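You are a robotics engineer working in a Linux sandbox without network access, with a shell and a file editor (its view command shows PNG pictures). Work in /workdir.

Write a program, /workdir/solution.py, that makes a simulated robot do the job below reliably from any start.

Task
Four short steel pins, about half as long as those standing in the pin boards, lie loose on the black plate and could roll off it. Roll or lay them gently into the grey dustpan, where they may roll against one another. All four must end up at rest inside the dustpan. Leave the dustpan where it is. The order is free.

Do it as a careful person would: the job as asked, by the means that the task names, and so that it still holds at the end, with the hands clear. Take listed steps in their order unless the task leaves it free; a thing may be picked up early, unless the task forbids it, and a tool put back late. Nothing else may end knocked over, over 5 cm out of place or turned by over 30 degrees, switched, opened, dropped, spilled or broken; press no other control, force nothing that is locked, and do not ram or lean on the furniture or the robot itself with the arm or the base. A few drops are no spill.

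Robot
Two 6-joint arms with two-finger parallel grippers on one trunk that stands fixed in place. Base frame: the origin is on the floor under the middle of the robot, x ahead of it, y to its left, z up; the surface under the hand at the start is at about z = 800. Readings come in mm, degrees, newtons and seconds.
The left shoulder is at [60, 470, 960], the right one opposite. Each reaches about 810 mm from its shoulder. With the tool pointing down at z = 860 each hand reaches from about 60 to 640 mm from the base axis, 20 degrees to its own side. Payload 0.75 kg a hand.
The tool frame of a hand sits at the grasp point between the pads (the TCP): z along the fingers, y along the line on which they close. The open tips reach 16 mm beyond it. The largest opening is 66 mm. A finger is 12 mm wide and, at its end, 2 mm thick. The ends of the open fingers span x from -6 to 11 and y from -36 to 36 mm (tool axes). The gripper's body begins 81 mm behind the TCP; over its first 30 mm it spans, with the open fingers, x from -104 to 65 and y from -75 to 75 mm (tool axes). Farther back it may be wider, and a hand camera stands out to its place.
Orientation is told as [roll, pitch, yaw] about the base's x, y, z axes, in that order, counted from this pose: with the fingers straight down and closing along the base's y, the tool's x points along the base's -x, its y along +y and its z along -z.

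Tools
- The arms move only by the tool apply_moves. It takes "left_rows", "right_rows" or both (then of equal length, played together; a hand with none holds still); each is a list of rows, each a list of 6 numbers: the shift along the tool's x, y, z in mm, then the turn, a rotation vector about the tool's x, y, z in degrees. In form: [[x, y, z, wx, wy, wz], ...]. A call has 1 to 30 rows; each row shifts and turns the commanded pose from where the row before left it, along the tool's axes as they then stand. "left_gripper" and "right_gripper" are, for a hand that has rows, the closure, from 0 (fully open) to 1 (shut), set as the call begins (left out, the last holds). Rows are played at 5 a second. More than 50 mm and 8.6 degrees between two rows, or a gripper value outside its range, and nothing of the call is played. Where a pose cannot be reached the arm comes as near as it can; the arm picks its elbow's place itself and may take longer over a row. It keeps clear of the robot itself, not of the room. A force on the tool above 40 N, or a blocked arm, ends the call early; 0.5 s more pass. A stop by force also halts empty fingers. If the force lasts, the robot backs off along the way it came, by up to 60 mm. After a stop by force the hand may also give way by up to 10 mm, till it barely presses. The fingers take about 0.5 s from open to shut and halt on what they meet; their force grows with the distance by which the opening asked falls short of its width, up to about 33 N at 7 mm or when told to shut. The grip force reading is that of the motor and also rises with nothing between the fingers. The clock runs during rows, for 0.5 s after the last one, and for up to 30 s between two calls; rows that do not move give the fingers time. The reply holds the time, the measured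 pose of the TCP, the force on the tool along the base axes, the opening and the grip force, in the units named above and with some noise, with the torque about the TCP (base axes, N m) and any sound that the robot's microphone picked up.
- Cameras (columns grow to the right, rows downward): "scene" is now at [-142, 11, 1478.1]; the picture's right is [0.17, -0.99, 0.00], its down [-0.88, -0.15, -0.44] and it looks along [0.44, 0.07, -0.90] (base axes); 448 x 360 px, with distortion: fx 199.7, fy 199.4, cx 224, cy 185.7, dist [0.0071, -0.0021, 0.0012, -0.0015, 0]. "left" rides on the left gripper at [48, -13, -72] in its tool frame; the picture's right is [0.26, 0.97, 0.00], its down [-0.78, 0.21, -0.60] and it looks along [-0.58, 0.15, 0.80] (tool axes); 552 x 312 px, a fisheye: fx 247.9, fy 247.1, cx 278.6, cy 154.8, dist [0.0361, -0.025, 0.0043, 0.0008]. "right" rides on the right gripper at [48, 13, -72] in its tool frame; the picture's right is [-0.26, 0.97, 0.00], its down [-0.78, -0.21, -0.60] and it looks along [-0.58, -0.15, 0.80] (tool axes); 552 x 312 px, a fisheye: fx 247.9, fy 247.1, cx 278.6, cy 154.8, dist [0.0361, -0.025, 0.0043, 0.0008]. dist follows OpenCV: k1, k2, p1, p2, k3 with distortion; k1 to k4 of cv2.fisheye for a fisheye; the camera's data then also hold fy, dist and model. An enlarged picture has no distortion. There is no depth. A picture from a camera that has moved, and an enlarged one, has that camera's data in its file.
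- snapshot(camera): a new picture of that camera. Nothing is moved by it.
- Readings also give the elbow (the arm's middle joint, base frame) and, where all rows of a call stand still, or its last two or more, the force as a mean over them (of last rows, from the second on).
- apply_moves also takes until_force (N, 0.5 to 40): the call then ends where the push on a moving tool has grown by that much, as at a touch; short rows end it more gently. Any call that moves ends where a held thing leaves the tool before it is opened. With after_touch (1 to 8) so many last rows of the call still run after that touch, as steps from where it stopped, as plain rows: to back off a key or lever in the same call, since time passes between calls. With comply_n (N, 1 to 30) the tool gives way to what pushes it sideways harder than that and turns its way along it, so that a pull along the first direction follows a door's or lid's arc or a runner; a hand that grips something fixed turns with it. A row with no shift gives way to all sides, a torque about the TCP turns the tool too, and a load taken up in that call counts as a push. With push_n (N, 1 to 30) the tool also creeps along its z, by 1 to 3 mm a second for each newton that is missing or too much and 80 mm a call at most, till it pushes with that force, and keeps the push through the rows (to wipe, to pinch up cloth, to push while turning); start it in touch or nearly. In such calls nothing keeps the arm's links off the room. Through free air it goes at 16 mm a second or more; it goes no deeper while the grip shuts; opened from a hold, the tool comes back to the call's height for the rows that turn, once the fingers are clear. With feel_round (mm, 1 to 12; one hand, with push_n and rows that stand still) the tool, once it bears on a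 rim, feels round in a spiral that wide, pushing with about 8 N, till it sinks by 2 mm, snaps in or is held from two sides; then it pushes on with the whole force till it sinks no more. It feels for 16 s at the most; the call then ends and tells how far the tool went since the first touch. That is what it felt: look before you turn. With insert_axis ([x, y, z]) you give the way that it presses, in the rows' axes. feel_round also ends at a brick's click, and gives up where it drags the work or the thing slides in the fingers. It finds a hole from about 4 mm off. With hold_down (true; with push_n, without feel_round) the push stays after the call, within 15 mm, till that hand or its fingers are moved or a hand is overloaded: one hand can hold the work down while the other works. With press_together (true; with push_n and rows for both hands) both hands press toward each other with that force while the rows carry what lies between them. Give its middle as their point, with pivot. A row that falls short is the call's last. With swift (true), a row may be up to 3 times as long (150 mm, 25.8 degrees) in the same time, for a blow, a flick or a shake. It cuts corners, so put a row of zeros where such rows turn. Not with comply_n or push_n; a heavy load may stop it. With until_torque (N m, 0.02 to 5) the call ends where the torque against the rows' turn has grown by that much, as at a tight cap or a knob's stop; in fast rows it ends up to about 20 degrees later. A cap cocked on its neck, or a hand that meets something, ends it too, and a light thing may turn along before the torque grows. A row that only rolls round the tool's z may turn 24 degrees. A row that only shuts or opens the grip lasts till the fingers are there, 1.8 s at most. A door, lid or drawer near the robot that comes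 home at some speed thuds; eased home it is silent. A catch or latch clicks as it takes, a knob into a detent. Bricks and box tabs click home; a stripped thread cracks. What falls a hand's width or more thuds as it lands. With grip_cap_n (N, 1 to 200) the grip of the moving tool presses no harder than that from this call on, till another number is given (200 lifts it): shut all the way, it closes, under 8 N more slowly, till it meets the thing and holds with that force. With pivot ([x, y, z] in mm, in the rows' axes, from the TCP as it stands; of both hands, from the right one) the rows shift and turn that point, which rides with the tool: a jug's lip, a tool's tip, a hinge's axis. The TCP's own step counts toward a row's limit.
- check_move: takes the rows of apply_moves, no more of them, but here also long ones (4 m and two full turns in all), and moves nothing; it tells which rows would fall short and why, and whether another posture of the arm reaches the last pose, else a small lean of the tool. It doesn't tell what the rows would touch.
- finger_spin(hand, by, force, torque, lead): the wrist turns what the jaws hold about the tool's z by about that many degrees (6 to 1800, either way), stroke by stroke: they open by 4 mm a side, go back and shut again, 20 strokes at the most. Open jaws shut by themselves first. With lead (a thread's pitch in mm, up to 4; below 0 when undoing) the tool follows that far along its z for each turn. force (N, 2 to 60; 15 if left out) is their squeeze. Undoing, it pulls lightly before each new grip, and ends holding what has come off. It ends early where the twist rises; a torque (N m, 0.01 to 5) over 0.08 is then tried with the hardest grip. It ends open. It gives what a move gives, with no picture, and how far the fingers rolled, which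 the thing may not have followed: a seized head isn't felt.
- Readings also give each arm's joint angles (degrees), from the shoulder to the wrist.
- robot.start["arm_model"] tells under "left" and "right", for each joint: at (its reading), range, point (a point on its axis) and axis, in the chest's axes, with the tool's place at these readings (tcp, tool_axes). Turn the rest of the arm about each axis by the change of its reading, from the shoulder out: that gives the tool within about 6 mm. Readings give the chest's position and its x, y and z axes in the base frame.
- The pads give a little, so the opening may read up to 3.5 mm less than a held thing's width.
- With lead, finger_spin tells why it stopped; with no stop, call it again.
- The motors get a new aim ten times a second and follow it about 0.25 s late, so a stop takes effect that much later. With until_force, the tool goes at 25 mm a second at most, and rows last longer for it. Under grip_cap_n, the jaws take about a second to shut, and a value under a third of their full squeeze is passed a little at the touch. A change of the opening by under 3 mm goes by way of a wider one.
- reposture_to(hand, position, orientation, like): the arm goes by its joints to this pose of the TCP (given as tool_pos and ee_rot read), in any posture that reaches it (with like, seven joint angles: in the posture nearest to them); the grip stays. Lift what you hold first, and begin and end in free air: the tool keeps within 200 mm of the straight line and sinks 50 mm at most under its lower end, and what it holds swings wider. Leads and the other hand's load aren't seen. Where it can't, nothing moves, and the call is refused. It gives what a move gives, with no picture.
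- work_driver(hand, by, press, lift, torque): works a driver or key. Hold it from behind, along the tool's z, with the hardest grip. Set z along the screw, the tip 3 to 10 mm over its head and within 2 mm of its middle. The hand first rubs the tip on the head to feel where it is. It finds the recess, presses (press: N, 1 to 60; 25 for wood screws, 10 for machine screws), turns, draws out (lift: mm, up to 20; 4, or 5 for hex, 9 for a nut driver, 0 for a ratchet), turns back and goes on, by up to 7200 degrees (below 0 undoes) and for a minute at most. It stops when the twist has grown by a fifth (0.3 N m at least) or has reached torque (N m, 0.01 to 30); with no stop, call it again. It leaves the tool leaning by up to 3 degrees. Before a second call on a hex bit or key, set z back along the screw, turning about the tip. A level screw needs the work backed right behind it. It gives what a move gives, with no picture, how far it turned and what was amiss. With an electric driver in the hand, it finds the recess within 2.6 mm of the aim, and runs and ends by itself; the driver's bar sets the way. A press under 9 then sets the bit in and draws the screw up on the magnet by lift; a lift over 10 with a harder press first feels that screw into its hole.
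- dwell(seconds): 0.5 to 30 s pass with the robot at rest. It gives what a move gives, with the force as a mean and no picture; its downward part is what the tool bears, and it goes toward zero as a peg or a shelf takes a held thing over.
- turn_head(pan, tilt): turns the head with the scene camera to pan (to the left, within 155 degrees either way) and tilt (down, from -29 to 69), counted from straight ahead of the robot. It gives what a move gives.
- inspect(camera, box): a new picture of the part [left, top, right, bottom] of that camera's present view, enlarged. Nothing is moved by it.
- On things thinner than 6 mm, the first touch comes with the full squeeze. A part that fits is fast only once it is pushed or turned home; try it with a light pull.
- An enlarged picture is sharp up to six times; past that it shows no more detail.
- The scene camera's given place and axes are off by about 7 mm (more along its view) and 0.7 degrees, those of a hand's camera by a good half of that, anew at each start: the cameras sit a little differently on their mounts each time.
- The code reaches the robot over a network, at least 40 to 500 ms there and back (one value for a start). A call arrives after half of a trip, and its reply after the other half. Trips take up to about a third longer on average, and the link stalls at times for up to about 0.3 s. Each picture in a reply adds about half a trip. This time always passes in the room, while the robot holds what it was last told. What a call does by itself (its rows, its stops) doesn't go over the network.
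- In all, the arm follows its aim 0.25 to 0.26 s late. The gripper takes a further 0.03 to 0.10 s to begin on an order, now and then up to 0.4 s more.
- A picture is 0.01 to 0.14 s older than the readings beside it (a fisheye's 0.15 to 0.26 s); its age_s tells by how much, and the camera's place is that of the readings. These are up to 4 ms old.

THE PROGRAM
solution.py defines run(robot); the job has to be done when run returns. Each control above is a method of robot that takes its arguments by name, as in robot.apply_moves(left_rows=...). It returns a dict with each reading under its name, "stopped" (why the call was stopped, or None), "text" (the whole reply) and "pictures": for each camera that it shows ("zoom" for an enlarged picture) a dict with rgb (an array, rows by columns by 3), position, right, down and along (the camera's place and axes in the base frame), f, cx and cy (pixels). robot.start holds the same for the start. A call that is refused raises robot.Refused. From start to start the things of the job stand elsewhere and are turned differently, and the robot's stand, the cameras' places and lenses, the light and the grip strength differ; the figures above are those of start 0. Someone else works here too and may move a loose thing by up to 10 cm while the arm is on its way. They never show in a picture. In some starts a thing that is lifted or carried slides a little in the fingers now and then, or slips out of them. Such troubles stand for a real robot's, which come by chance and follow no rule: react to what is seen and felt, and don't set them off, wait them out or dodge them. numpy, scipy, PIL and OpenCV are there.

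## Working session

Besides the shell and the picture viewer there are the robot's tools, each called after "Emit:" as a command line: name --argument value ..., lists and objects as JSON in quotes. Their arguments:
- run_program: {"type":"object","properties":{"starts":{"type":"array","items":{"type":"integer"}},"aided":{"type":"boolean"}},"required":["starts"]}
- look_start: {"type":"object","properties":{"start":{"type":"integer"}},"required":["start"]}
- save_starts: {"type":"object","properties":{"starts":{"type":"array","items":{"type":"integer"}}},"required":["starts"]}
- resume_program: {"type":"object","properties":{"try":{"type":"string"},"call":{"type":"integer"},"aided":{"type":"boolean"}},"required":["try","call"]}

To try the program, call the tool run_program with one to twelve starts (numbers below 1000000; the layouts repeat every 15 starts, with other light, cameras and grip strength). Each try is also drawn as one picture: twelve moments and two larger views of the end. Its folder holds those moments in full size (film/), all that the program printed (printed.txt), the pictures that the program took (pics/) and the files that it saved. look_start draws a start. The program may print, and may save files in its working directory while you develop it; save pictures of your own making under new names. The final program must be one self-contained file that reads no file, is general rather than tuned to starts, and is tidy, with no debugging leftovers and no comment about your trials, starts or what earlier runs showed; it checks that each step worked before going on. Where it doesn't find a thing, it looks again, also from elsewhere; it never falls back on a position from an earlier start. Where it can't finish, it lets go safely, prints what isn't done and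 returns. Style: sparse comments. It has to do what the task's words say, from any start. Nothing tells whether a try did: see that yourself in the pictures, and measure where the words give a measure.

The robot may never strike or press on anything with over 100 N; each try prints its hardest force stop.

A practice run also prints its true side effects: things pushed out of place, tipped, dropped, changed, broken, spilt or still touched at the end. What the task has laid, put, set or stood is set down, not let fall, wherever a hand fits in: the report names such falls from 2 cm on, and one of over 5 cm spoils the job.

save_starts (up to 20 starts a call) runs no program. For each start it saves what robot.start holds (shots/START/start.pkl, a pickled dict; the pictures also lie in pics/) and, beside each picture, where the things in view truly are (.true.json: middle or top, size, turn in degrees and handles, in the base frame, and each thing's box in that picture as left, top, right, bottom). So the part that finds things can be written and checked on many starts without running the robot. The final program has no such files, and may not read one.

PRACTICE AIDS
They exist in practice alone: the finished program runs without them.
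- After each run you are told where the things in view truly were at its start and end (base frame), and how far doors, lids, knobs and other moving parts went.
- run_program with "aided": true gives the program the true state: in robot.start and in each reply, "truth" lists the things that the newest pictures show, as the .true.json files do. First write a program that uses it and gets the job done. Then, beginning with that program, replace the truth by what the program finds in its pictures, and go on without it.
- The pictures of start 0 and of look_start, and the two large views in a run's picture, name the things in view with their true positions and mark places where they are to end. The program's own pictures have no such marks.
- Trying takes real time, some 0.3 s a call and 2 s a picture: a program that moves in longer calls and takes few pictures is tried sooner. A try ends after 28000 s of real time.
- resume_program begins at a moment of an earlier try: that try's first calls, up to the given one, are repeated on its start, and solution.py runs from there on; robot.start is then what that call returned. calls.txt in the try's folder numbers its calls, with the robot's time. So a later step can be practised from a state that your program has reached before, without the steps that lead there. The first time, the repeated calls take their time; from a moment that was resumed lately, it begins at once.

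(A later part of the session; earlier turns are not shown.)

```bash
cd /workdir; cat src/50_arm.py src/60_plan.py
```

```text
SLACK = np.array([0.0, 1, 0, 0, 0, 0])  # each joint's sense of motion in which it keeps up with its command


class Arm:
    """One arm. Its poses are true ones: the readings, corrected by what its camera has seen."""

    def __init__(self, robot, hand):
        self.robot, self.hand = robot, hand
        start, model = robot.start, robot.start["arm_model"][hand]
        chest, origin = np.array(start["chest axes"]), np.array(start["chest position"])
        self.used = np.linalg.norm(model["axis"], axis=1) > 0.5
        self.zero = np.array(model["at"])[self.used]
        self.joint_points = np.array(model["point"])[self.used] @ chest + origin
        self.joint_axes = unit(np.array(model["axis"])[self.used] @ chest)
        self.zero_tcp = np.array(model["tcp"]) @ chest + origin
        self.zero_axes = Rotation.from_matrix((np.array(model["tool_axes"]) @ chest).T).as_matrix()
        self.shoulder = self.joint_points[1]
        self.rest = np.array([190.0, 430 * SIDE[hand], 1060, 0, 0, 0])
        camera = View(start["pictures"][hand])
        self.mount = (camera.position - self.zero_tcp) @ self.zero_axes
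        self.mount_axes = self.zero_axes.T @ camera.axes
        self.mount_error, self.origin = np.zeros(3), np.zeros(3)
        self.joint_error, self.sense = np.zeros(6), np.zeros(6)
        self.read(start)
        self.command = self.forward(self.joints)[:2]
        self.aim, self.offset, self.pressing = self.pose, np.zeros(6), False

    def read(self, reply):
        angles = Rotation.from_euler("xyz", reply[f"{self.hand}_ee_rot"], degrees=True)
        joints = np.array(reply[f"{self.hand}_joint angles"])[self.used]
        self.joints = self.solve(reply[f"{self.hand}_tool_pos"], angles.as_matrix() @ DOWN_POSE, joints)
        self.opening, self.force = reply[f"{self.hand}_grip_width"], reply[f"{self.hand}_wrist_force"]

    def forward(self, joints):
        """The TCP, the tool's axes and the Jacobian at these joint angles."""
        spin, shift, axes, points = np.eye(3), np.zeros(3), [], []
        for axis, point, angle in zip(self.joint_axes, self.joint_points, joints - self.zero):
            axes.append(spin @ axis)
            points.append(spin @ point + shift)
            spin = spin @ turn(axis * angle)
            shift = points[-1] - spin @ point
        tcp = spin @ self.zero_tcp + shift
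        return tcp, spin @ self.zero_axes, np.hstack([np.cross(axes, tcp - np.array(points)), axes]).T

    def solve(self, position, axes, joints):
        scale = np.repeat([1, WRIST], 3)
        for _ in range(40):
            tcp, now, jacobian = self.forward(joints)
            error = scale * np.r_[position - tcp, cv2.Rodrigues(axes @ now.T)[0].ravel()]
            if np.linalg.norm(error) < 0.05:
                break
            jacobian *= scale[:, None]
            change = np.linalg.solve(jacobian.T @ jacobian + 50 * np.eye(6), jacobian.T @ error)
            joints = joints + np.degrees(change) * min(1, 0.3 / np.abs(change).max())
        return joints

    def joints_at(self, pose, near):
        return self.solve(pose[:3] - self.origin, tool_axes(pose), near + self.joint_error) - self.joint_error

    def lag(self, joints, sense):
        """How far friction and sag leave the joints behind their command."""
        reach = np.linalg.norm(self.forward(joints)[0][:2] - self.shoulder[:2])
        friction = np.array([0.15, 0.3 + 0.0014 * reach, 0.35, 0.1, 0.2, 0.15])
        return friction * (sense - SLACK)

    def unwound(self, yaw):
        """The same yaw, counted from the middle of the wrist's range."""
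        ahead = -35 * SIDE[self.hand]
        return wrap(yaw - ahead) + ahead

    def stretch(self, poses):
        """The distance from the shoulder to the wrist."""
        return np.linalg.norm(poses[..., :3] - WRIST * tool_axes(poses)[..., 2] - self.shoulder, axis=-1)

    def strain(self, poses):
        """A cost for stretching, leaning, twisting and straightening the wrist; infinite out of reach."""
        fingers = tool_axes(poses)[..., 2]
        wrist = poses[..., :3] - WRIST * fingers - self.shoulder
        stretch = np.linalg.norm(wrist, axis=-1)
        lean = np.arctan2((fingers * heading(bearing(wrist))).sum(axis=-1), -fingers[..., 2])
        bend = np.degrees(np.arcsin(np.minimum(stretch / ARM_LENGTH, 1)) + np.arcsin(wrist[..., 2] / stretch) - lean)
        twist = np.abs(poses[..., 3] - bearing(poses[..., :3] - self.shoulder))
        over = np.maximum(stretch - EASY_STRETCH, 0)
        cost = ((over / 10) ** 2 + (over / 18) ** 4 + (poses[..., 4] / 12) ** 2 + (twist / 70) ** 4
                + (np.maximum(24 - bend, 0) / 4) ** 2)
        return np.where((stretch < MOST_STRETCH) & (stretch > 190) & (twist < 150) & (bend > 10), cost, np.inf)

    @property
    def pose(self):
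        position, axes, _ = self.forward(self.joints + self.joint_error)
        yaw, roll, pitch = Rotation.from_matrix(axes @ DOWN_POSE).as_euler("ZXY", degrees=True)
        return np.array([*position + self.origin, self.unwound(yaw), roll, -pitch])

    @property
    def holding(self):
        return 2 * PIN_R - 3.5 < self.opening < 2 * PIN_R + 1

    def move(self, *targets, step=30, press=False, **settings):
        """Go through these poses, leading each joint by its friction.

        A move makes up for what the last one fell short by, unless that one was to press on something.
        """
        if not self.pressing:
            self.aim = self.pose
            self.offset = self.solve(*self.command, self.joints) - self.joints - self.lag(self.joints, self.sense)
        joints, commands = self.joints_at(self.aim, self.joints), []
        for a, b in zip([self.aim, *targets], targets):
            for pose in between(a, b, step):
                before, joints = joints, self.joints_at(pose, joints)
                self.sense = np.clip(self.sense + 10 * (joints - before), -1, 1)
                commands.append(self.forward(joints + self.offset + self.lag(joints, self.sense))[:2])
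        self.aim, self.pressing = targets[-1], press
        self.play([row for command in commands for row in self.rows_to(*command)] + [[0] * 6], **settings)

    def settle(self, target, tolerance=2.0):
        for _ in range(3):
            if np.linalg.norm(self.pose[:3] - target[:3]) > tolerance:
                self.move(target, step=10)

    def touch_down(self, target, highest):
        """Step down till something stops the hand. Returns how far above the target that is."""
        self.move(shifted(target, highest * UP), step=4, press=True)
        free = max(self.force[2], 5)
        for height in range(highest - 3, -15, -3):
            self.move(shifted(target, height * UP), step=4, press=True)
            if self.pose[2] - self.aim[2] > 6.5 or self.force[2] > free + 5:
                break
        return self.pose[2] - target[2]

    def rows_to(self, position, axes):
        shift, now = position - self.command[0], self.command[1]
        spin = turn_vector(now.T @ axes)
        n = int(max(np.linalg.norm(shift) / 48, np.linalg.norm(spin) / 8.2)) + 1
        self.command = position, axes
        return [np.r_[shift / n @ now @ turn(spin * i / n), spin / n].tolist() for i in range(n)]

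    def play(self, rows, opening=None, **settings):
        if opening is not None:
            settings[f"{self.hand}_gripper"] = float(1 - opening / FULL_OPENING)
        for i in range(0, len(rows), 30):
            reply = self.robot.apply_moves(**{f"{self.hand}_rows": rows[i:i + 30]}, **settings)
            self.read(reply)
            if reply["stopped"] or "out of reach" in reply["text"]:
                self.command, self.sense, self.pressing = self.forward(self.joints)[:2], SLACK, False
                raise Stopped(reply["stopped"] or f"the {self.hand} arm is out of reach")

    def grip(self, opening):
        self.play([[0] * 6] * 3, opening)

    def picture(self):
        return View(self.robot.snapshot(camera=self.hand)["pictures"][self.hand])

    def place_camera(self, view):
        """Give a view of this hand's camera its true place, and mask the fingers in it."""
        pose = self.pose
        view.position = on_tool(pose, self.mount + self.mount_error)
        view.axes = tool_axes(pose) @ self.mount_axes
        sections = finger_sections(np.linspace(TIP_Z, -70, 10))
        for side, i in itertools.product((1, -1), range(len(sections) - 1)):
            view.hide(on_tool(pose, finger_corners(self.opening, side, sections[i:i + 2])), 4)
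        return view

    def look(self):
        return self.place_camera(self.picture())

    def find_mount(self, view):
        """Find where the camera sits from the fingertips, which must show against something bright."""
        def place(error, points):
            return view.pixels((points - self.mount - error) @ self.mount_axes)

        nominal = np.zeros(3)
        points, beside = finger_outline(self.mount, self.opening)
        pixels = place(nominal, points)
        slid = slide_outline(view, pixels, unit(place(nominal, beside) - pixels), 24, [0])
        start = least_squares(lambda x: np.r_[(place(x, points) - slid).ravel() / 15, x / 3], nominal).x
        error, share, _ = fit_outline(view, lambda x: finger_outline(self.mount + x, self.opening), place,
                                      nominal, np.full(3, 3.0), (8, 5, 3, 2), start, least_step=0.2)
        if share > 0.6:
            self.mount_error = error
        return share > 0.6

    def correct(self, error):
        """Take a seen error of the hand's pose (shift, turn) into the joints' errors."""
        jacobian = self.forward(self.joints)[2] * np.repeat([np.radians(1), 1], 3)[:, None]
        noise = np.diag(np.square([1.2, 1.2, 0.4, 0.08, 0.08, 0.12]))
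        self.joint_error += jacobian.T @ np.linalg.solve(jacobian @ jacobian.T + noise, error)

    def sight_pan(self, view, pan, spread):
        """The dustpan's pose as this hand sees it, or None. It also corrects the hand's pose."""
        before = self.pose[:3]
        fit, share, count = fit_pan(view, pan, np.array(spread), 45, (-5, 0, 5), before)
        if share < 0.55 or count < 40:
            return None
        twist = pan[2] - fit[2] if abs(pan[2] - fit[2]) < 10 else 0
        self.correct([0, 0, *fit[3:], twist])
        centre = self.pose[:3] + turn([0, 0, twist]) @ (to_base(fit, [0, 0, 0]) - before)
        return np.array([*centre[:2], fit[2] + twist])


# `hold` is the pin in the hand: the hand's pitch, the pin's centre of mass in the tool frame,
# and whether its tip points along the hand's yaw (1) or against it (-1).
Hold = namedtuple("Hold", "pitch centre sign")
Grasp = namedtuple("Grasp", "cost pose opening hold")
Lay = namedtuple("Lay", "cost pose push")
Task = namedtuple("Task", "cost arm pin grasp taker relay")
RELEASE_OPENING, TIP_GAP = 29.0, 3.0
PITCH_COSTS = {pitch: (pitch / 17) ** 2 for pitch in (0, 10, 18, 26, 33)}
RELAY_COST = 45.0
CLEARANCE = 20.0
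MAP_STEP = 3


def options(**choices):
    return SimpleNamespace(**dict(zip(choices, np.array(list(itertools.product(*choices.values())), float).T)))


def cost_of(plan):
    return plan.cost if plan else np.inf


def cheapest(costs, surcharge):
    """The index and sum of the least cost plus surcharge(index), which is never negative."""
    best, least = None, np.inf
    for i in np.argsort(costs):
        if costs[i] >= least:
            break
        total = costs[i] + surcharge(i)
        if total < least:
            best, least = i, total
    return best, least


def shortfall(gap, least, wanted):
    return np.inf if gap < least else (3 * max(wanted - gap, 0) / (wanted - least)) ** 2


def pan_gap(pan, points):
    """The least distance of points from the dustpan's walls, comb and handle."""
    local = to_local(pan, points)
    u, v, z = local[:, 0], np.abs(local[:, 1]), local[:, 2]
    top = np.interp(u, [PAN_KNEE, PAN_NOSE], [PAN_WALL, 3])
    side = [np.maximum(PAN_BACK - u, u - PAN_LIP), np.abs(v - PAN_HALF + 1.5) - 1.5, z - top]
    back = [np.maximum(PAN_BACK - u, u - PAN_COMB), v - PAN_HALF, z - PAN_WALL]
    walls = np.linalg.norm(np.maximum([side, back], 0), axis=1).min()
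    local[:, 2] = np.maximum(z, HANDLE[:, 2].mean())
    return min(walls, segment_distance(local, *HANDLE).min() - HANDLE_R)


def in_pan(pan, pin):
    u, v, _ = to_local(pan, to_base(pin, [0, 0, 0]))
    return PAN_BACK < u < PAN_NOSE and abs(v) < PAN_HALF


def well_inside(pan, pin):
    u, v, _ = to_local(pan, pin_ends(pin)).T
    return PAN_BACK < u.mean() < 66 and u.max() < PAN_NOSE and abs(v.mean()) < 95


def ground(pan, pin):
    return PAN_FLOOR if in_pan(pan, pin) else 0.0


def pins_gap(pan, pins, points):
    spines = (pin_ends(pin, ground(pan, pin) + PIN_R) for pin in pins)
    return min((segment_distance(points, *ends).min() - PIN_R for ends in spines), default=np.inf)


def tip_depth(axes, opening):
    """How far the lowest corner of the fingertips lies below the TCP."""
    ups = axes[..., 2, :]
    return -TIP_Z * ups[..., 2] - np.minimum(*(x * ups[..., 0] for x in FINGER[0, 1:3])) \
        + (opening / 2 + FINGER[0, 4]) * np.abs(ups[..., 1])


def hold_at(pose, pin, height):
    """The hold on a pin that fingers at this pose have pulled into their middle."""
    centre = (to_base(pin, [0, 0, height]) - pose[:3]) @ tool_axes(pose)
    return Hold(pose[5], centre * [1, 0, 1], np.sign(heading(pose[3]) @ heading(pin[2])))


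def held_pin(pose, hold):
    """Points along the axis of the held pin."""
    return on_tool(pose, hold.centre) + np.outer(np.linspace(PIN_BUTT, PIN_TIP, 22) * hold.sign, heading(pose[3]))


def plan_grasp(arm, pan, pin, others, pitch):
    """The best way for this arm to grasp a pin at this pitch, or None."""
    o = options(flip=(0, 180), roll=(0, -10, 10, -20, 20), along=(0, -10, 10, -20, 20),
                near=(11, 6, 2, -2), far=(11, 6, 2, -2))
    opening = 2 * PIN_R + o.near + o.far
    poses = np.c_[np.zeros((len(o.flip), 3)), arm.unwound(pin[2] + o.flip), o.roll, np.full(len(o.flip), pitch)]
    axes = tool_axes(poses)
    floor = ground(pan, pin)
    aim = np.c_[np.full(len(poses), FINGER[0, 1:3].mean()), (o.near - o.far) / 2, np.zeros(len(poses))]
    poses[:, :3] = to_base(pin, np.outer(o.along, [1, 0, 0]) + (floor + PIN_R) * UP) - np.einsum("nij,nj->ni", axes, aim)
    poses[:, :3] += axes[:, :, 2] * ((PLATE_Z + floor + tip_depth(axes, opening) - poses[:, 2]) / axes[:, 2, 2])[:, None]
    costs = (arm.strain(poses) + PITCH_COSTS[pitch] + (o.along / 7) ** 2 + (opening * o.roll / 210) ** 2
             + ((11 - o.near) / 5) ** 2 + ((11 - o.far) / 5) ** 2)
    costs[opening < 2 * PIN_R + 4] = np.inf

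    def surcharge(i):
        fingers, body = (on_tool(poses[i], points) for points in hand_points(opening[i]))
        tips = fingers[fingers[:, 2] < PLATE_Z + floor + PIN_R] * [1, 1, 0] + (PLATE_Z + floor + PIN_R) * UP
        return (shortfall(pan_gap(pan, np.vstack([fingers, body])), 2.5, 10)
                + shortfall(min(body[:, 2].min() - PLATE_Z, pins_gap(pan, [pin, *others], body)), 4, 10)
                + shortfall(pins_gap(pan, others, tips), -5, 5))

    i, cost = cheapest(costs, surcharge)
    return None if i is None else Grasp(cost, poses[i], opening[i], hold_at(poses[i], pin, floor + PIN_R))


def lay_poses(arm, hold, middles, yaws, rolls, floor):
    """Hand poses that bring the held pin's middle down to these places."""
    poses = np.c_[middles, arm.unwound(yaws), rolls, np.full(len(middles), hold.pitch)]
    axes = tool_axes(poses)
    poses[:, :3] += (floor + PIN_R) * UP - axes @ hold.centre - hold.sign * (PIN_BUTT + PIN_TIP) / 2 * heading(yaws)
    poses[:, 2] = np.maximum(poses[:, 2], PLATE_Z + floor + tip_depth(axes, RELEASE_OPENING) + TIP_GAP)
    return poses


def plan_lay(arm, hold, pan, laid):
    """The best place in the dustpan, in front of the pins there, that leaves room for those to come."""
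    to_come = max(PIN_COUNT - len(laid) - 1, 0)
    o = options(u=range(-40, 61, 5), v=(0, -14, 14), flip=(90, -90), skew=(0, -8, 8), roll=range(-24, 25, 6))
    poses = lay_poses(arm, hold, to_base(pan, np.c_[o.u, o.v, 0 * o.u]), pan[2] + o.flip + o.skew, o.roll, PAN_FLOOR)
    entry, behind = o.u, 0
    for ends in sorted((to_local(pan, pin_ends(pin)) for pin in laid), key=lambda ends: ends[:, 0].min()):
        reach = ends[:, :1] + (ends[:, 1:2] - o.v) * np.tan(np.radians(o.skew))
        passed = entry > reach.min(axis=0) - LAY_PITCH
        entry, behind = np.where(passed, np.maximum(entry, reach.max(axis=0) + LAY_PITCH), entry), behind + passed
    push = entry - o.u
    entries = poses + np.c_[np.outer(push, heading(pan[2])) + CLEARANCE * UP, np.zeros((len(poses), 3))]
    costs = (np.maximum(arm.strain(poses), arm.strain(entries)) + (o.v / 14) ** 2 + (o.skew / 4) ** 2 + (push / 22) ** 2 + (o.u + 40) / 40
             + np.maximum(o.u - LAST_SLOT + LAY_PITCH * to_come, 0) / 12 + (np.maximum(o.u - LAST_SLOT, 0) / 6) ** 2)
    costs[(o.u < PAN_BACK + 38 + 24 * behind) | (o.u + np.abs(o.skew) * 1.5 > 60) | (push > 45)] = np.inf
    fingers, body = hand_points(RELEASE_OPENING)

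    def surcharge(i):
        hand = on_tool(poses[i], np.vstack([fingers, body]))
        return (shortfall(pan_gap(pan, hand), 5, 12)
                + shortfall(pins_gap(pan, laid, hand[len(fingers):]), 4, 10))

    i, cost = cheapest(costs, surcharge)
    return None if i is None else Lay(cost, poses[i], (entries[i] - poses[i])[:3] * [1, 1, 0])


def easiest_lay(arm, pan, laid):
    """The best way for this arm to lay a pin that it may hold as it likes, or None."""
    lays = [(plan_lay(arm, Hold(pitch, np.array([3, 0, 8]), 1), pan, laid), cost) for pitch, cost in PITCH_COSTS.items()]
    return min((lay._replace(cost=lay.cost + cost) for lay, cost in lays if lay), key=cost_of, default=None)


def plan_set_down(arm, hold, pan, others, area, takers):
    """The best free spot in this area of the plate from which one of the takers can pick the pin up."""
    o = options(x=np.arange(*area[0], 20), y=np.arange(*area[1], 20), yaw=range(-180, 180, 15), roll=(0, -12, 12))
    poses = lay_poses(arm, hold, np.c_[o.x, o.y, np.full(len(o.x), PLATE_Z)], o.yaw, o.roll, 0)
    taking = [taker.strain(np.c_[poses[:, :3], o.yaw + flip, np.outer(np.ones(len(poses)), [roll, pitch])])
              + PITCH_COSTS[pitch] for taker, flip, roll, pitch
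              in itertools.product(takers, (0, 180), (0, -10, 10), (10, 26))]
    # A pin that lies along x cannot roll toward the plate's near edge.
    costs = arm.strain(poses) + np.min(taking, axis=0) + 4 * heading(o.yaw)[:, 1] ** 2 + ((o.x - area[0][0]) / 80) ** 2
    costs[clear_height(terrain(pan, others), hold, poses) > poses[:, 2] + CLEARANCE + 1] = np.inf
    points = np.vstack(hand_points(2 * PIN_R + 22))

    def surcharge(i):
        space = np.vstack([on_tool(poses[i], points), held_pin(poses[i], hold)])
        return shortfall(min(pan_gap(pan, space), pins_gap(pan, others, space)), 22, 45)

    i, cost = cheapest(costs, surcharge)
    return None if i is None else Lay(cost, poses[i], np.zeros(3))


def widened(heights, radius):
    width = 2 * round(radius / MAP_STEP) + 1
    return cv2.dilate(heights, cv2.getStructuringElement(cv2.MORPH_ELLIPSE, (width, width)))


def terrain(pan, pins):
    """A map of how high things stand on the plate, each widened by a pin's radius and a margin."""
    grid = plate_grid(PLATE_Z + PIN_R, MAP_STEP)
    local = to_local(pan, grid)
    u, v = local[..., 0], np.abs(local[..., 1])
    walls = np.where((v > PAN_HALF - 4) | (u < PAN_COMB), np.interp(u, [PAN_KNEE, PAN_NOSE], [PAN_WALL, 5]), 5)
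    heights = walls * ((u > PAN_BACK - 2) & (u < PAN_LIP) & (v < PAN_HALF + 2))
    heights[(u > HANDLE[1, 0] - HANDLE_R) & (u < HANDLE[0, 0]) & (v < HANDLE_R)] = HANDLE[1, 2] + HANDLE_R
    for pin in pins:
        heights = np.maximum(heights, (segment_distance(grid, *pin_ends(pin)) < PIN_R) * (ground(pan, pin) + 2 * PIN_R))
    return widened(heights, PIN_R + 10)


def clear_height(heights, hold, poses):
    """For each pose, the TCP height at which the hand and its pin pass over the terrain."""
    level = np.array([0, 0, 0, 0, 0, hold.pitch])
    spine = held_pin(level, hold)[2:-1:2] @ tool_axes(level)
    points = np.vstack([spine, BODY_CORNERS]) @ tool_axes(poses).swapaxes(1, 2)
    points[:, :len(spine), 2] -= PIN_R
    cells = np.round((points[..., :2] + poses[:, None, :2] - np.min(WORK_AREA, axis=1)) / MAP_STEP).astype(int)
    below = heights[tuple(np.clip(cells, 0, np.array(heights.shape) - 1).transpose(2, 0, 1))]
    return PLATE_Z + CLEARANCE + (below - points[..., 2]).max(axis=1)


def cheapest_path(rates, lengths, first, last):
    """The flat indices of the cheapest way through a lattice, whose border is kept out of."""
    rates = np.pad(rates[1:-1, 1:-1, 1:-1], 1, constant_values=np.inf)
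    index = np.arange(rates.size).reshape(rates.shape)
    moves = [move for move in itertools.product((-1, 0, 1), repeat=3) if move > (0, 0, 0)]
    ends = np.ravel([np.roll(index, move, (0, 1, 2)) for move in moves])
    starts = np.tile(index.ravel(), len(moves))
    costs = (rates.flat[starts] + rates.flat[ends]) * np.repeat(np.linalg.norm(moves * lengths, axis=1), rates.size)
    _, onward = dijkstra(csr_matrix((costs, (starts, ends))), directed=False, indices=last, return_predecessors=True)
    path = [first]
    while onward[path[-1]] >= 0:
        path.append(onward[path[-1]])
    return path


def plan_route(arm, hold, start, goal, heights, nearest_x):
    """Poses that carry a pin low over the plate, round what is tall, to just above the goal."""
    ends, steps = np.array([start, goal])[:, [0, 1, 3]], np.array([15, 15, 10])
    x, y, yaw = np.meshgrid(*(np.arange(a, b, step) for a, b, step in
                              zip(ends.min(axis=0) - (150, 180, 50), ends.max(axis=0) + (120, 180, 50), steps)),
                            indexing="ij")
    poses = np.tile([0, 0, PLATE_Z + 50, 0, 0, hold.pitch], (x.size, 1))
    poses[:, [0, 1, 3]] = np.c_[x.ravel(), y.ravel(), yaw.ravel()]
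    rolls = np.arange(-24, 25, 8)
    strains = np.array([arm.strain(poses + [0, 0, 0, 0, roll, 0]) for roll in rolls])
    poses[:, 4] = np.where(np.isfinite(strains).any(axis=0), rolls[strains.argmin(axis=0)], goal[4])
    rise = clear_height(widened(heights, 6), hold, poses)
    rise -= rise.min()
    rates = (1 + (rise / 12) ** 2 + (rise / 19) ** 4 + np.minimum(strains.min(axis=0), 2000)
             + (np.maximum(nearest_x - poses[:, 0], 0) / 2) ** 2)
    first, last = (np.linalg.norm((poses[:, [0, 1, 3]] - end) / steps, axis=1).argmin() for end in ends)
    route = np.vstack([start, poses[cheapest_path(rates.reshape(x.shape), steps * [1, 1, 1.5], first, last)], goal])
    for _ in range(3):
        route[1:-1] = (route[:-2] + 2 * route[1:-1] + route[2:]) / 4
    along = np.r_[0, np.cumsum(np.linalg.norm(np.diff(route[:, [0, 1, 3]], axis=0) * [1, 1, 1.5], axis=1))]
    ramps = 0.7 * np.maximum(np.abs(along - along[:, None]) - 10, 0)
    route[:, 2] = (clear_height(heights, hold, route) - ramps).max(axis=1)
    return route


def plan_task(arms, pan, loose, laid, area, failed):
    """Which pin to take next, with which arm, and whether it goes by way of the plate to another grasp."""
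    ease = {arm: cost_of(easiest_lay(arm, pan, laid)) for arm in arms}
    taker = min(arms, key=ease.get)

    def failures(pin):
        return [(task.arm, task.grasp.hold.pitch) for task in failed if overlap(task.pin, pin)]

    tasks = []
    for pin in loose:
        others = [other for other in loose + laid if other is not pin]
        grasps = [(arm, plan_grasp(arm, pan, pin, others, pitch)) for arm in arms for pitch in PITCH_COSTS]
        ways = [Task(grasp.cost + 15 * failures(pin).count((arm, grasp.hold.pitch)) + (RELAY_COST + ease[taker] if relay else 0),
                     arm, pin, grasp, taker if relay else arm, relay)
                for arm, grasp in grasps if grasp for relay in (False, True)]

        def surcharge(i):
            _, arm, _, grasp, _, relay = ways[i]
            return cost_of(plan_set_down(arm, grasp.hold, pan, laid, area, [taker]) if relay
                           else plan_lay(arm, grasp.hold, pan, laid))

        best, cost = cheapest([way.cost for way in ways], surcharge)
        if best is not None:
            tasks.append(ways[best]._replace(cost=cost + np.linalg.norm(pin[:2] - pan[:2]) / 10))
    # The arm on the handle's side goes first, as the rear places are the nearer ones for it.
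    return min(tasks, key=lambda t: (len(failures(t.pin)) // 2, t.relay, to_local(pan, t.taker.shoulder)[0], t.cost), default=None)
```

```bash
cd /workdir; cat src/70_job.py; cat dev/wrap.py; cat dev/ed.py
```

```text
Sight = namedtuple("Sight", "view pan")


class Job:
    def __init__(self, robot):
        self.robot = robot
        self.arms = [Arm(robot, hand) for hand in SIDE]
        self.gazes = itertools.cycle([(0, 50), (0, 58), (12, 46), (-12, 46)])
        self.overview = self.empty = self.pan = self.shift = self.area = self.hold = None
        self.loose, self.laid, self.failed = [], [], []
        self.all_seen = False

    def park(self, arm):
        if np.linalg.norm(arm.pose[:3] - arm.rest[:3]) < 40:
            return
        if arm.pose[2] < PLATE_Z + 40:
            arm.move(backed_off(arm.pose, 30), step=8)
        if arm.pose[2] < PLATE_Z + 90:
            arm.move(withdrawn(arm.pose, PLATE_Z + 110 - arm.pose[2]), step=15)
        if arm.pose[2] < PLATE_Z + 90:
            raise Setback(f"the {arm.hand} hand did not rise")
        arm.move(arm.rest, step=35)

    def zoom(self, centre, width):
        x, y = self.overview.project(np.array(centre))
        box = [round(edge) for edge in (x - width / 2, y - 0.4 * width, x + width / 2, y + 0.4 * width)]
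        return View(self.robot.inspect(camera="scene", box=box)["pictures"]["zoom"])

    def survey(self):
        """Find the dustpan and the pins with the head's camera."""
        if self.overview is None:
            pan, tilt = next(self.gazes)
            self.robot.turn_head(pan=pan, tilt=tilt)
            self.overview = View(self.robot.snapshot(camera="scene")["pictures"]["scene"])
        views = [self.zoom([430, y, PLATE_Z], 160) for y in (240, -240)]
        for guess in pan_guesses(views):
            close = self.zoom(to_base(guess, [0, 0, 0]), 110)
            fit, share, count = fit_pan(close, guess, np.array([30, 30, 10, 8, 0.5, 0.5]), 25, range(-6, 7, 3))
            if share > 0.7 and count > 100:
                break
        else:
            self.overview = None
            raise Setback("the dustpan is not in sight")
        shift = np.zeros(3) if self.shift is None else self.shift
        for view in (*views, close):
            view.position += shift + fit[3] * UP
            view.axes = turn([*fit[4:], 0]) @ view.axes
        self.pan = fit[:3] + shift
        self.empty = self.empty or Sight(close, self.pan)
        self.take_stock(pins_on_plate(chart_plate(views, self.pan)), pins_in_pan(Sight(close, self.pan), self.empty))

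    def take_stock(self, outside, inside):
        """Sort the pins seen into loose and laid ones. One may lie hidden behind the dustpan's back wall."""
        inside = [pin for pin in inside if not any(overlap(pin, other) for other in outside)]
        pins = (outside + inside)[:PIN_COUNT]
        self.loose = [pin for pin in pins if not well_inside(self.pan, pin)]
        laid = [pin for pin in pins if well_inside(self.pan, pin)]
        expected = min(len(self.laid), PIN_COUNT - len(self.loose))
        if len(laid) < expected and to_local(self.pan, self.overview.position)[0] < 4 * PAN_BACK:
            laid.append(np.array([*to_base(self.pan, [PAN_BACK + PIN_R + 3, 0, 0])[:2], self.pan[2] + 90]))
        self.all_seen = len(laid) == PIN_COUNT
        self.laid = laid if len(laid) >= expected else self.laid[-expected:]

    def search(self):
        """Look for pins with the hands' cameras, also where the dustpan hides the plate from the head."""
        for arm in self.arms:
            for x, y in ((250, 400), (430, 400), (460, 150), (250, 120)):
                pose = np.array([x, y * SIDE[arm.hand], PLATE_Z + 220, -20 * SIDE[arm.hand], 0, -8])
                if not self.loose and np.isfinite(arm.strain(pose)):
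                    arm.move(pose, opening=FULL_OPENING, step=35)
                    self.loose = pins_on_plate(chart_plate([arm.look()], self.pan))
            self.park(arm)

    def sight_from_afar(self, arm):
        """Hold the fingertips in front of the dustpan and learn the errors of arm and camera."""
        centre = to_base(self.pan, [0, 0, 180])
        yaw = arm.unwound(bearing(centre - arm.shoulder))
        for pitch, aside in itertools.product((15, 22, 29), (0, 20, -20)):
            back = 175 * np.tan(np.radians(29 + pitch))
            pose = np.r_[centre - back * heading(yaw) + aside * heading(yaw + 90), yaw, 0, pitch]
            if arm.stretch(pose) < 570:
                arm.move(pose, opening=30, step=40)
                view = arm.picture()
                if arm.find_mount(view):
                    pan = arm.sight_pan(arm.place_camera(view), self.pan, (15, 15, 5, 6, 4, 4))
                    if pan is not None:
                        return pan
        raise Setback(f"the {arm.hand} hand cannot make out the dustpan")

    def calibrate(self, arm):
        """How far from the head's camera this hand sees the dustpan, if it can from right above it."""
        pan = self.sight_from_afar(arm)
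        lay = easiest_lay(arm, pan, [])
        if lay:
            above = withdrawn(lay.pose, 75)
            arm.move(above, step=20)
            arm.settle(above, 8)
            closer = arm.sight_pan(arm.look(), pan, (12, 12, 2, 5, 1.5, 1.5))
            pan = pan if closer is None else closer
        return pan - self.pan

    def pick(self, arm, pin, grasp):
        pose = grasp.pose
        height = ground(self.pan, pin) + PIN_R

        def follow(lengthwise, rise=0):
            """Aim anew by the hand's camera. From close by it cannot judge the pin's length."""
            if in_pan(self.pan, pin):
                return pin, pose
            seen = refind_pin(arm.look(), pin, height + rise)
            if seen is None:
                raise Setback("the pin is no longer where it was")
            if not lengthwise:
                seen[:2] -= heading(seen[2])[:2] * (heading(seen[2])[:2] @ (seen - pin)[:2])
            return seen, moved_with(pose, pin, seen)

        def aside():
            return abs((arm.pose[:3] - pose[:3]) @ tool_axes(pose)[:, 1])

        arm.move(backed_off(pose, 85), opening=grasp.opening, step=35)
        pin, pose = follow(True)
        for _ in range(4):
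            arm.move(backed_off(pose, 32), step=15)
            pin, pose = follow(False)
            if aside() < 2.5:
                break
        # Fingertips that bear on the ground jam as they close: feel for it, then stand just clear.
        arm.move(shifted(pose, 16 * UP), step=5)
        error = arm.touch_down(pose, 7)
        if error > 9:
            raise Setback("the fingers did not come down around the pin")
        for _ in range(4):
            if not 1 < arm.pose[2] - pose[2] - error < 5:
                arm.move(shifted(pose, (error + TIP_GAP) * UP), step=4)
        pin, pose = follow(False, error)
        if aside() > 9:
            raise Setback("the pin is not between the fingers")
        with suppress(Stopped):
            arm.grip(0)
        if not arm.holding:
            arm.grip(grasp.opening)
            raise Setback("the fingers did not close on the pin")
        self.hold = hold_at(arm.pose, pin, height + error)

    def carry(self, arm, lay):
        heights = terrain(self.pan, self.loose + self.laid)
        route = plan_route(arm, self.hold, arm.pose, shifted(lay.pose, lay.push), heights, self.area[0][0] - 12)
        arm.move(route[0], step=7)
        arm.settle(route[0], 6)
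        arm.move(*route[1:], step=16)
        if not arm.holding:
            raise Setback("the pin has left the fingers")

    def put_down(self, arm, pose, push):
        """Lower the pin, roll those behind it back by push, and let go. Returns the pin's pose."""
        entry = shifted(pose, push)
        arm.settle(shifted(entry, (arm.pose[2] - entry[2]) * UP), 4)
        arm.move(shifted(entry, 12 * UP), step=5)
        if push.any():
            arm.move(shifted(entry, 6 * UP), shifted(pose, 6 * UP), step=4, press=True)
        error = arm.touch_down(pose, 4)
        if error > 17:
            raise Setback("the pin does not come down")
        # Fingers that still press as they open would drag the dustpan along.
        arm.move(shifted(pose, (error + 4) * UP), step=4)
        pose, hold = arm.pose, self.hold
        if not arm.holding:
            raise Setback("the pin has left the fingers")
        arm.grip(RELEASE_OPENING)
        self.hold = None
        return np.array([*on_tool(pose, hold.centre)[:2], bearing(hold.sign * heading(pose[3]))])

    def lay_in_pan(self, arm):
        lay = plan_lay(arm, self.hold, self.pan, self.laid)
        if lay is None:
            raise Setback("there is no place for the pin within reach")
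        self.carry(arm, lay)
        self.laid.append(self.put_down(arm, lay.pose, lay.push))

    def set_aside(self, arm, takers):
        lay = plan_set_down(arm, self.hold, self.pan, self.loose + self.laid, self.area, takers)
        if lay is None:
            raise Setback("there is no free spot on the plate within reach")
        self.carry(arm, lay)
        self.put_down(arm, lay.pose, lay.push)

    def step(self):
        """One round of looking and acting. True once all pins are seen in the dustpan."""
        for arm in self.arms:
            if arm.holding and self.hold:
                self.set_aside(arm, self.arms)
            self.park(arm)
        self.survey()
        if self.shift is None:
            shifts = []
            for arm in self.arms:
                shifts.append(self.calibrate(arm))
                self.park(arm)
            self.shift = np.mean(shifts, axis=0) * [1, 1, 0]
            for arm, shift in zip(self.arms, shifts):
                arm.origin = (self.shift - shift) * [1, 1, 0]
            return False
        if not self.loose and not self.all_seen:
            self.search()
        if not self.loose:
            if self.all_seen:
                return True
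            self.overview = None
            raise Setback("a pin is not in sight")
        if self.area is None:
            x, y, _ = np.transpose(self.loose)
            self.area = (np.median(x) + 5, np.median(x) + 130), (min(y.min(), -200), max(y.max(), 200))
        task = plan_task(self.arms, self.pan, self.loose, self.laid, self.area, self.failed)
        if task is None:
            raise Setback("no pin can be grasped")
        self.loose = [pin for pin in self.loose if pin is not task.pin]
        self.failed.append(task)
        self.pick(task.arm, task.pin, task.grasp)
        self.failed.pop()
        for tries_left in (2, 1, 0):
            try:
                self.set_aside(task.arm, [task.taker]) if task.relay else self.lay_in_pan(task.arm)
                return False
            except Stopped:
                if not (tries_left and task.arm.holding):
                    raise


def run(robot):
    job = Job(robot)
    for _ in range(16):
        try:
            if job.step():
                print("All four pins lie in the dustpan.")
                return
        except (Setback, robot.Refused) as trouble:
            print(f"Looking again: {trouble}.")
    print("Not done.")


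# ---- development wrapper
import pickle, traceback
np.set_printoptions(suppress=True, linewidth=220, precision=1)
_run = run
LOG = []; TR = {}; NOTES = []
class Proxy:
    def __init__(s, r): s.r = r; s.start = r.start; s.Refused = r.Refused; LOG.append(('start', None, r.start)); TR['t'] = 0; TR['truth'] = r.start.get('truth', [])
    def __getattr__(s, n):
        def f(**k):
            r = getattr(s.r, n)(**k); LOG.append((n, k, r)); TR['t'] = r.get('time', TR['t'])
            if r.get('truth'): TR['truth'] = r['truth']
            return r
        return f
def truth():
    return _truth().replace(' t90', '').replace(' a0)', ')').replace(' a-0)', ')')
def _truth():
    T = TR['truth']; P = [t for t in T if 'top' in t and t['name'] == 'dustpan']
    if not P: return 'no pan'
    pan = np.array([*P[0]['top'][:2], P[0]['yaw']]); out = f'pan{pan}'
    for t in T:
        if t['name'].startswith('short'):
            c = np.array(t['centre']); l = to_local(pan, c)
            out += f" in({l[0]:.0f},{l[1]:.0f},{l[2]:.0f} a{wrap(t['yaw']-pan[2],180):.0f} t{t['tilt']})" if abs(l[0]) < 135 and abs(l[1]) < 125 else f" ({c[0]:.0f},{c[1]:.0f},{l[2]:.0f} a{t['yaw']+90:.0f} t{t['tilt']})"
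    return out
_print = print; FILE = []
def say(*a):
    if not FILE: FILE.append(open('trace.txt', 'w'))
    _print(f"[{len(LOG)-1} {TR['t']:.0f}s]", *a, file=FILE[0], flush=True)
def print(*a):
    say('>>>', *a)
    if TR.get('last') != a: _print(f"[{len(LOG)-1}]", *a)
    TR['last'] = a
def hook(obj, name, after):
    f = getattr(obj, name) if not isinstance(obj, dict) else obj[name]
    def g(*a, **k):
        r = f(*a, **k); after(r, *a, **k); return r
    if isinstance(obj, dict): obj[name] = g
    else: setattr(obj, name, g)
def note(kind, **k): NOTES.append(dict(kind=kind, call=len(LOG) - 1, truth=TR['truth'], **k))
def after_move(r, a, *t, **k):
    F = LOG[-1][2][a.hand + '_wrist_force']; note('move', hand=a.hand, target=t[-1], pose=a.pose, F=F, stretch=a.stretch(a.pose), w=a.opening)
    say('   move', a.hand[0], t[-1], 'err', a.pose - t[-1], f'F{np.linalg.norm(F):.0f} Fz{F[2]:.0f} w{a.opening}', truth() if a.holding and a.pose[2] < 835 else '')
hook(Arm, 'move', after_move)
_play = Arm.play
def play(a, rows, *x, **k):
    try: _play(a, rows, *x, **k)
    except Stopped as e:
        r = LOG[-1][2]; say('   STOP', str(e)[:110], a.pose, 'F', r[a.hand + '_wrist_force'], f'st{a.stretch(a.pose):.0f}', truth()); note('stop', hand=a.hand, pose=a.pose, why=str(e), until=k.get('until_force')); raise
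Arm.play = play
hook(Arm, 'grip', lambda r, a, o: (say('   grip', o, a.opening, truth()), note('grip', hand=a.hand, pose=a.pose, o=o, w=a.opening)))
hook(Arm, 'sight_pan', lambda r, a, v, p, s: (say('   sight', r, 'exp', p, 'jerr', a.joint_error), note('sight', hand=a.hand, view=(v.position, v.axes), pan=r)))
hook(Arm, 'look', lambda r, a: note('look', hand=a.hand, view=(r.position, r.axes), pose=a.pose, w=a.opening, mount=a.mount + a.mount_error))
hook(globals(), 'refind_pin', lambda r, v, p, *_: say('   refind', r, 'exp', p))
hook(globals(), 'plan_task', lambda t, *a: t and say('TASK', t.arm.hand, t.pin, f'cost{t.cost:.0f}', 'relay' if t.relay else '', t.grasp.pose, t.grasp.opening))
hook(Job, 'survey', lambda r, j, *a: (say('SURVEY', j.pan, 'loose', *j.loose, 'laid', *[np.r_[to_local(j.pan, to_base(p, [0, 0, 0]))[:2], wrap(p[2] - j.pan[2] - 90, 180)] for p in j.laid], '\n      truth', truth()), note('survey', pan=j.pan, loose=j.loose, laid=[p.copy() for p in j.laid], shift=j.shift)))
hook(Arm, 'touch_down', lambda r, a, t, h: (say(f'   touch {r:.1f}'), note('touch', r=r, holding=a.holding, hand=a.hand, stretch=a.stretch(a.pose))))
hook(Job, 'pick', lambda r, j, *a: (say('PICKED', j.hold.centre, truth()), note('picked', hold=tuple(j.hold))))
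def after_carry(r, j, a, lay):
    q = held_pin(a.pose, j.hold).mean(axis=0); say('CARRIED believed', to_local(j.pan, q), truth()); note('carried', mid=q, pan=j.pan, hand=a.hand, pose=a.pose, stretch=a.stretch(a.pose), hold=tuple(j.hold))
hook(Job, 'carry', after_carry)
def run(robot):
    try: _run(Proxy(robot))
    except Exception: traceback.print_exc(); print(traceback.format_exc())
    print('END', truth(), 'maxF', round(max(np.linalg.norm(n['F']) for n in NOTES if n['kind'] == 'move')))
    for n, k, r in LOG:
        for p in r.get('pictures', {}).values(): p['rgb'] = cv2.imencode('.png', p['rgb'])[1]
    pickle.dump((LOG, NOTES), open('trace.pkl', 'wb'))
def sub(f,a,b,n=1):
    f='/workdir/src/'+[x for x in __import__('os').listdir('/workdir/src') if x.startswith(str(f))][0] if isinstance(f,int) else f
    s=open(f).read(); assert a in s,(f,a); open(f,'w').write(s.replace(a,b,n))
def between(f,a,b,new):
    f='/workdir/src/'+[x for x in __import__('os').listdir('/workdir/src') if x.startswith(str(f))][0] if isinstance(f,int) else f
    s=open(f).read(); i=s.index(a); j=s.index(b,i+1) if b else len(s); open(f,'w').write(s[:i]+new+s[j:])
```

```bash
cd /workdir; rm -rf dev/src_v3; cp -r src dev/src_v3; ls; ls runs 2>/dev/null | tail -5; cat dev/t.sh; d=$(ls -d */016* 2>/dev/null | head -1); echo $d; ls $d | head
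```

```text
dev
pics
runs
shots
solution.py
src
start0
016_start13
016_start14
016_start17
016_start20
016_start23
#!/bin/bash
# t.sh run start from to : trace lines by call number
awk -v a=$3 -v b=$4 '{ if (match($0,/^\[[0-9]+/)) n=substr($0,2,RLENGTH-1)+0; if (n>=a && n<=b) print }' /workdir/runs/$1_start$2/trace.txt | sed 's/the commanded pose.*measured one//; s/stopped in row/row/; s/the force on the tool changed by as much as was asked; the commanded pose now [a-z ]*/touch /; s/  */ /g' | cut -c1-${5:-210}
runs/016_start12
calls.txt
film
film.png
pics
printed.txt
solution.py
trace.pkl
trace.txt
```

```bash
cd /workdir; cat runs/016_start12/printed.txt | cut -c1-250; grep -E "TASK|>>>|SURVEY|truth" runs/016_start12/trace.txt | cut -c1-230
```

```text
[100] Looking again: stopped in row 14 (left hand): the held thing left the tool; the commanded pose is now the measured one.
[124] Looking again: stopped in row 1 (left hand): the held thing left the tool; the commanded pose is now the measured one.
[191] All four pins lie in the dustpan.
[191] END pan[458. -45.  22.] in(-16,11,15 a3) in(-68,10,14) in(44,17,15) in(-39,7,14 a3) maxF 32
[7 6s] SURVEY [457.9 -46.3  22.1] loose [ 349.  -382.5    0. ] [350. 200.   0.] [350.5 280.8   0. ] [ 349.5 -302.9    0. ] laid 
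      truth pan[458. -45.  22.] (356,200,11) (356,-300,11) (356,280,11) (356,-380,11)
[20 29s] SURVEY [457.9 -45.8  22.1] loose [ 349.  -382.1    0. ] [350.  200.8   0.2] [ 349.5 -301.8    0. ] [350.5 280.8   0. ] laid 
      truth pan[458. -45.  22.] (356,200,11) (356,-300,11) (356,280,11) (356,-380,11)
[20 29s] TASK right [ 349.5 -301.8    0. ] cost32  [ 351.2 -301.8  817.1    0.     0.    10. ] 44.0
[50 76s] SURVEY [457.9 -45.8  22.1] loose [350.  200.8   0.2] [ 349.  -382.5    0.2] [350.5 280.8   0. ] laid [-14.  -0.   0.] 
      truth pan[458. -45.  22.] (356,200,11) in(-15,8,15) (356,280,11) (356,-380,11)
[50 76s] TASK right [ 349.  -382.5    0.2] cost42  [ 350.7 -382.5  817.1    0.2    0.    10. ] 44.0
[83 127s] SURVEY [457.9 -45.8  22.1] loose [350.  200.8   0.2] [350.5 280.8   0. ] laid [-40.9   3.5  -3. ] [ 3. -0.  0.] 
      truth pan[458. -45.  22.] (356,200,11) in(-41,10,14 a-1) (356,280,11) in(2,8,15 a1)
[83 127s] TASK left [350.  200.8   0.2] cost36  [349.7 200.7 817.8   0.2   0.   26. ] 44.0
[100 150s] >>> Looking again: stopped in row 14 (left hand): the held thing left the tool; the commanded pose is now the measured one.
[106 157s] SURVEY [457.9 -45.8  22.1] loose [444.2 191.7 341.8] [350.5 280.8   0. ] laid [-40.9   3.5  -3. ] [ 3. -0.  0.] 
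      truth pan[458. -45.  22.] (448,189,11 a-18) in(-41,10,14 a-1) (356,280,11) in(2,8,15 a1)
[106 157s] TASK left [444.2 191.7 341.8] cost33  [444.  191.7 817.8 -18.2   0.   26. ] 44.0
[124 178s] >>> Looking again: stopped in row 1 (left hand): the held thing left the tool; the commanded pose is now the measured one.
[129 183s] SURVEY [457.9 -45.7  22.1] loose [443.9 192.2 341. ] [350.5 280.8   0. ] laid [-40.9   3.5  -3. ] [3. 0. 0.] 
      truth pan[458. -45.  22.] (448,189,11 a-19) in(-41,10,14 a-1) (356,280,11) in(2,8,15 a1)
[129 183s] TASK left [443.9 192.2 341. ] cost33  [443.6 192.3 817.8 -19.    0.   26. ] 44.0
[160 228s] SURVEY [457.9 -45.9  22.1] loose [350.5 280.8   0. ] laid [-34.3   4.9   3. ] [17. 16.  0.] [-68.  -0.   0.] 
      truth pan[458. -45.  22.] in(15,12,15) in(-68,10,14) (356,280,11) in(-36,7,14 a3)
[160 228s] TASK left [350.5 280.8   0. ] cost49  [350.2 280.8 817.8   0.    0.   26. ] 44.0
[191 273s] SURVEY [457.9 -45.9  22.1] loose laid [-37.3   4.7   3. ] [-14.8  13.9   3. ] [46. 24.  0.] [-68.   0.   0.] 
      truth pan[458. -45.  22.] in(-16,11,15 a3) in(-68,10,14) in(44,17,15) in(-39,7,14 a3)
[191 273s] >>> All four pins lie in the dustpan.
[191 273s] >>> END pan[458. -45.  22.] in(-16,11,15 a3) in(-68,10,14) in(44,17,15) in(-39,7,14 a3) maxF 32
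```

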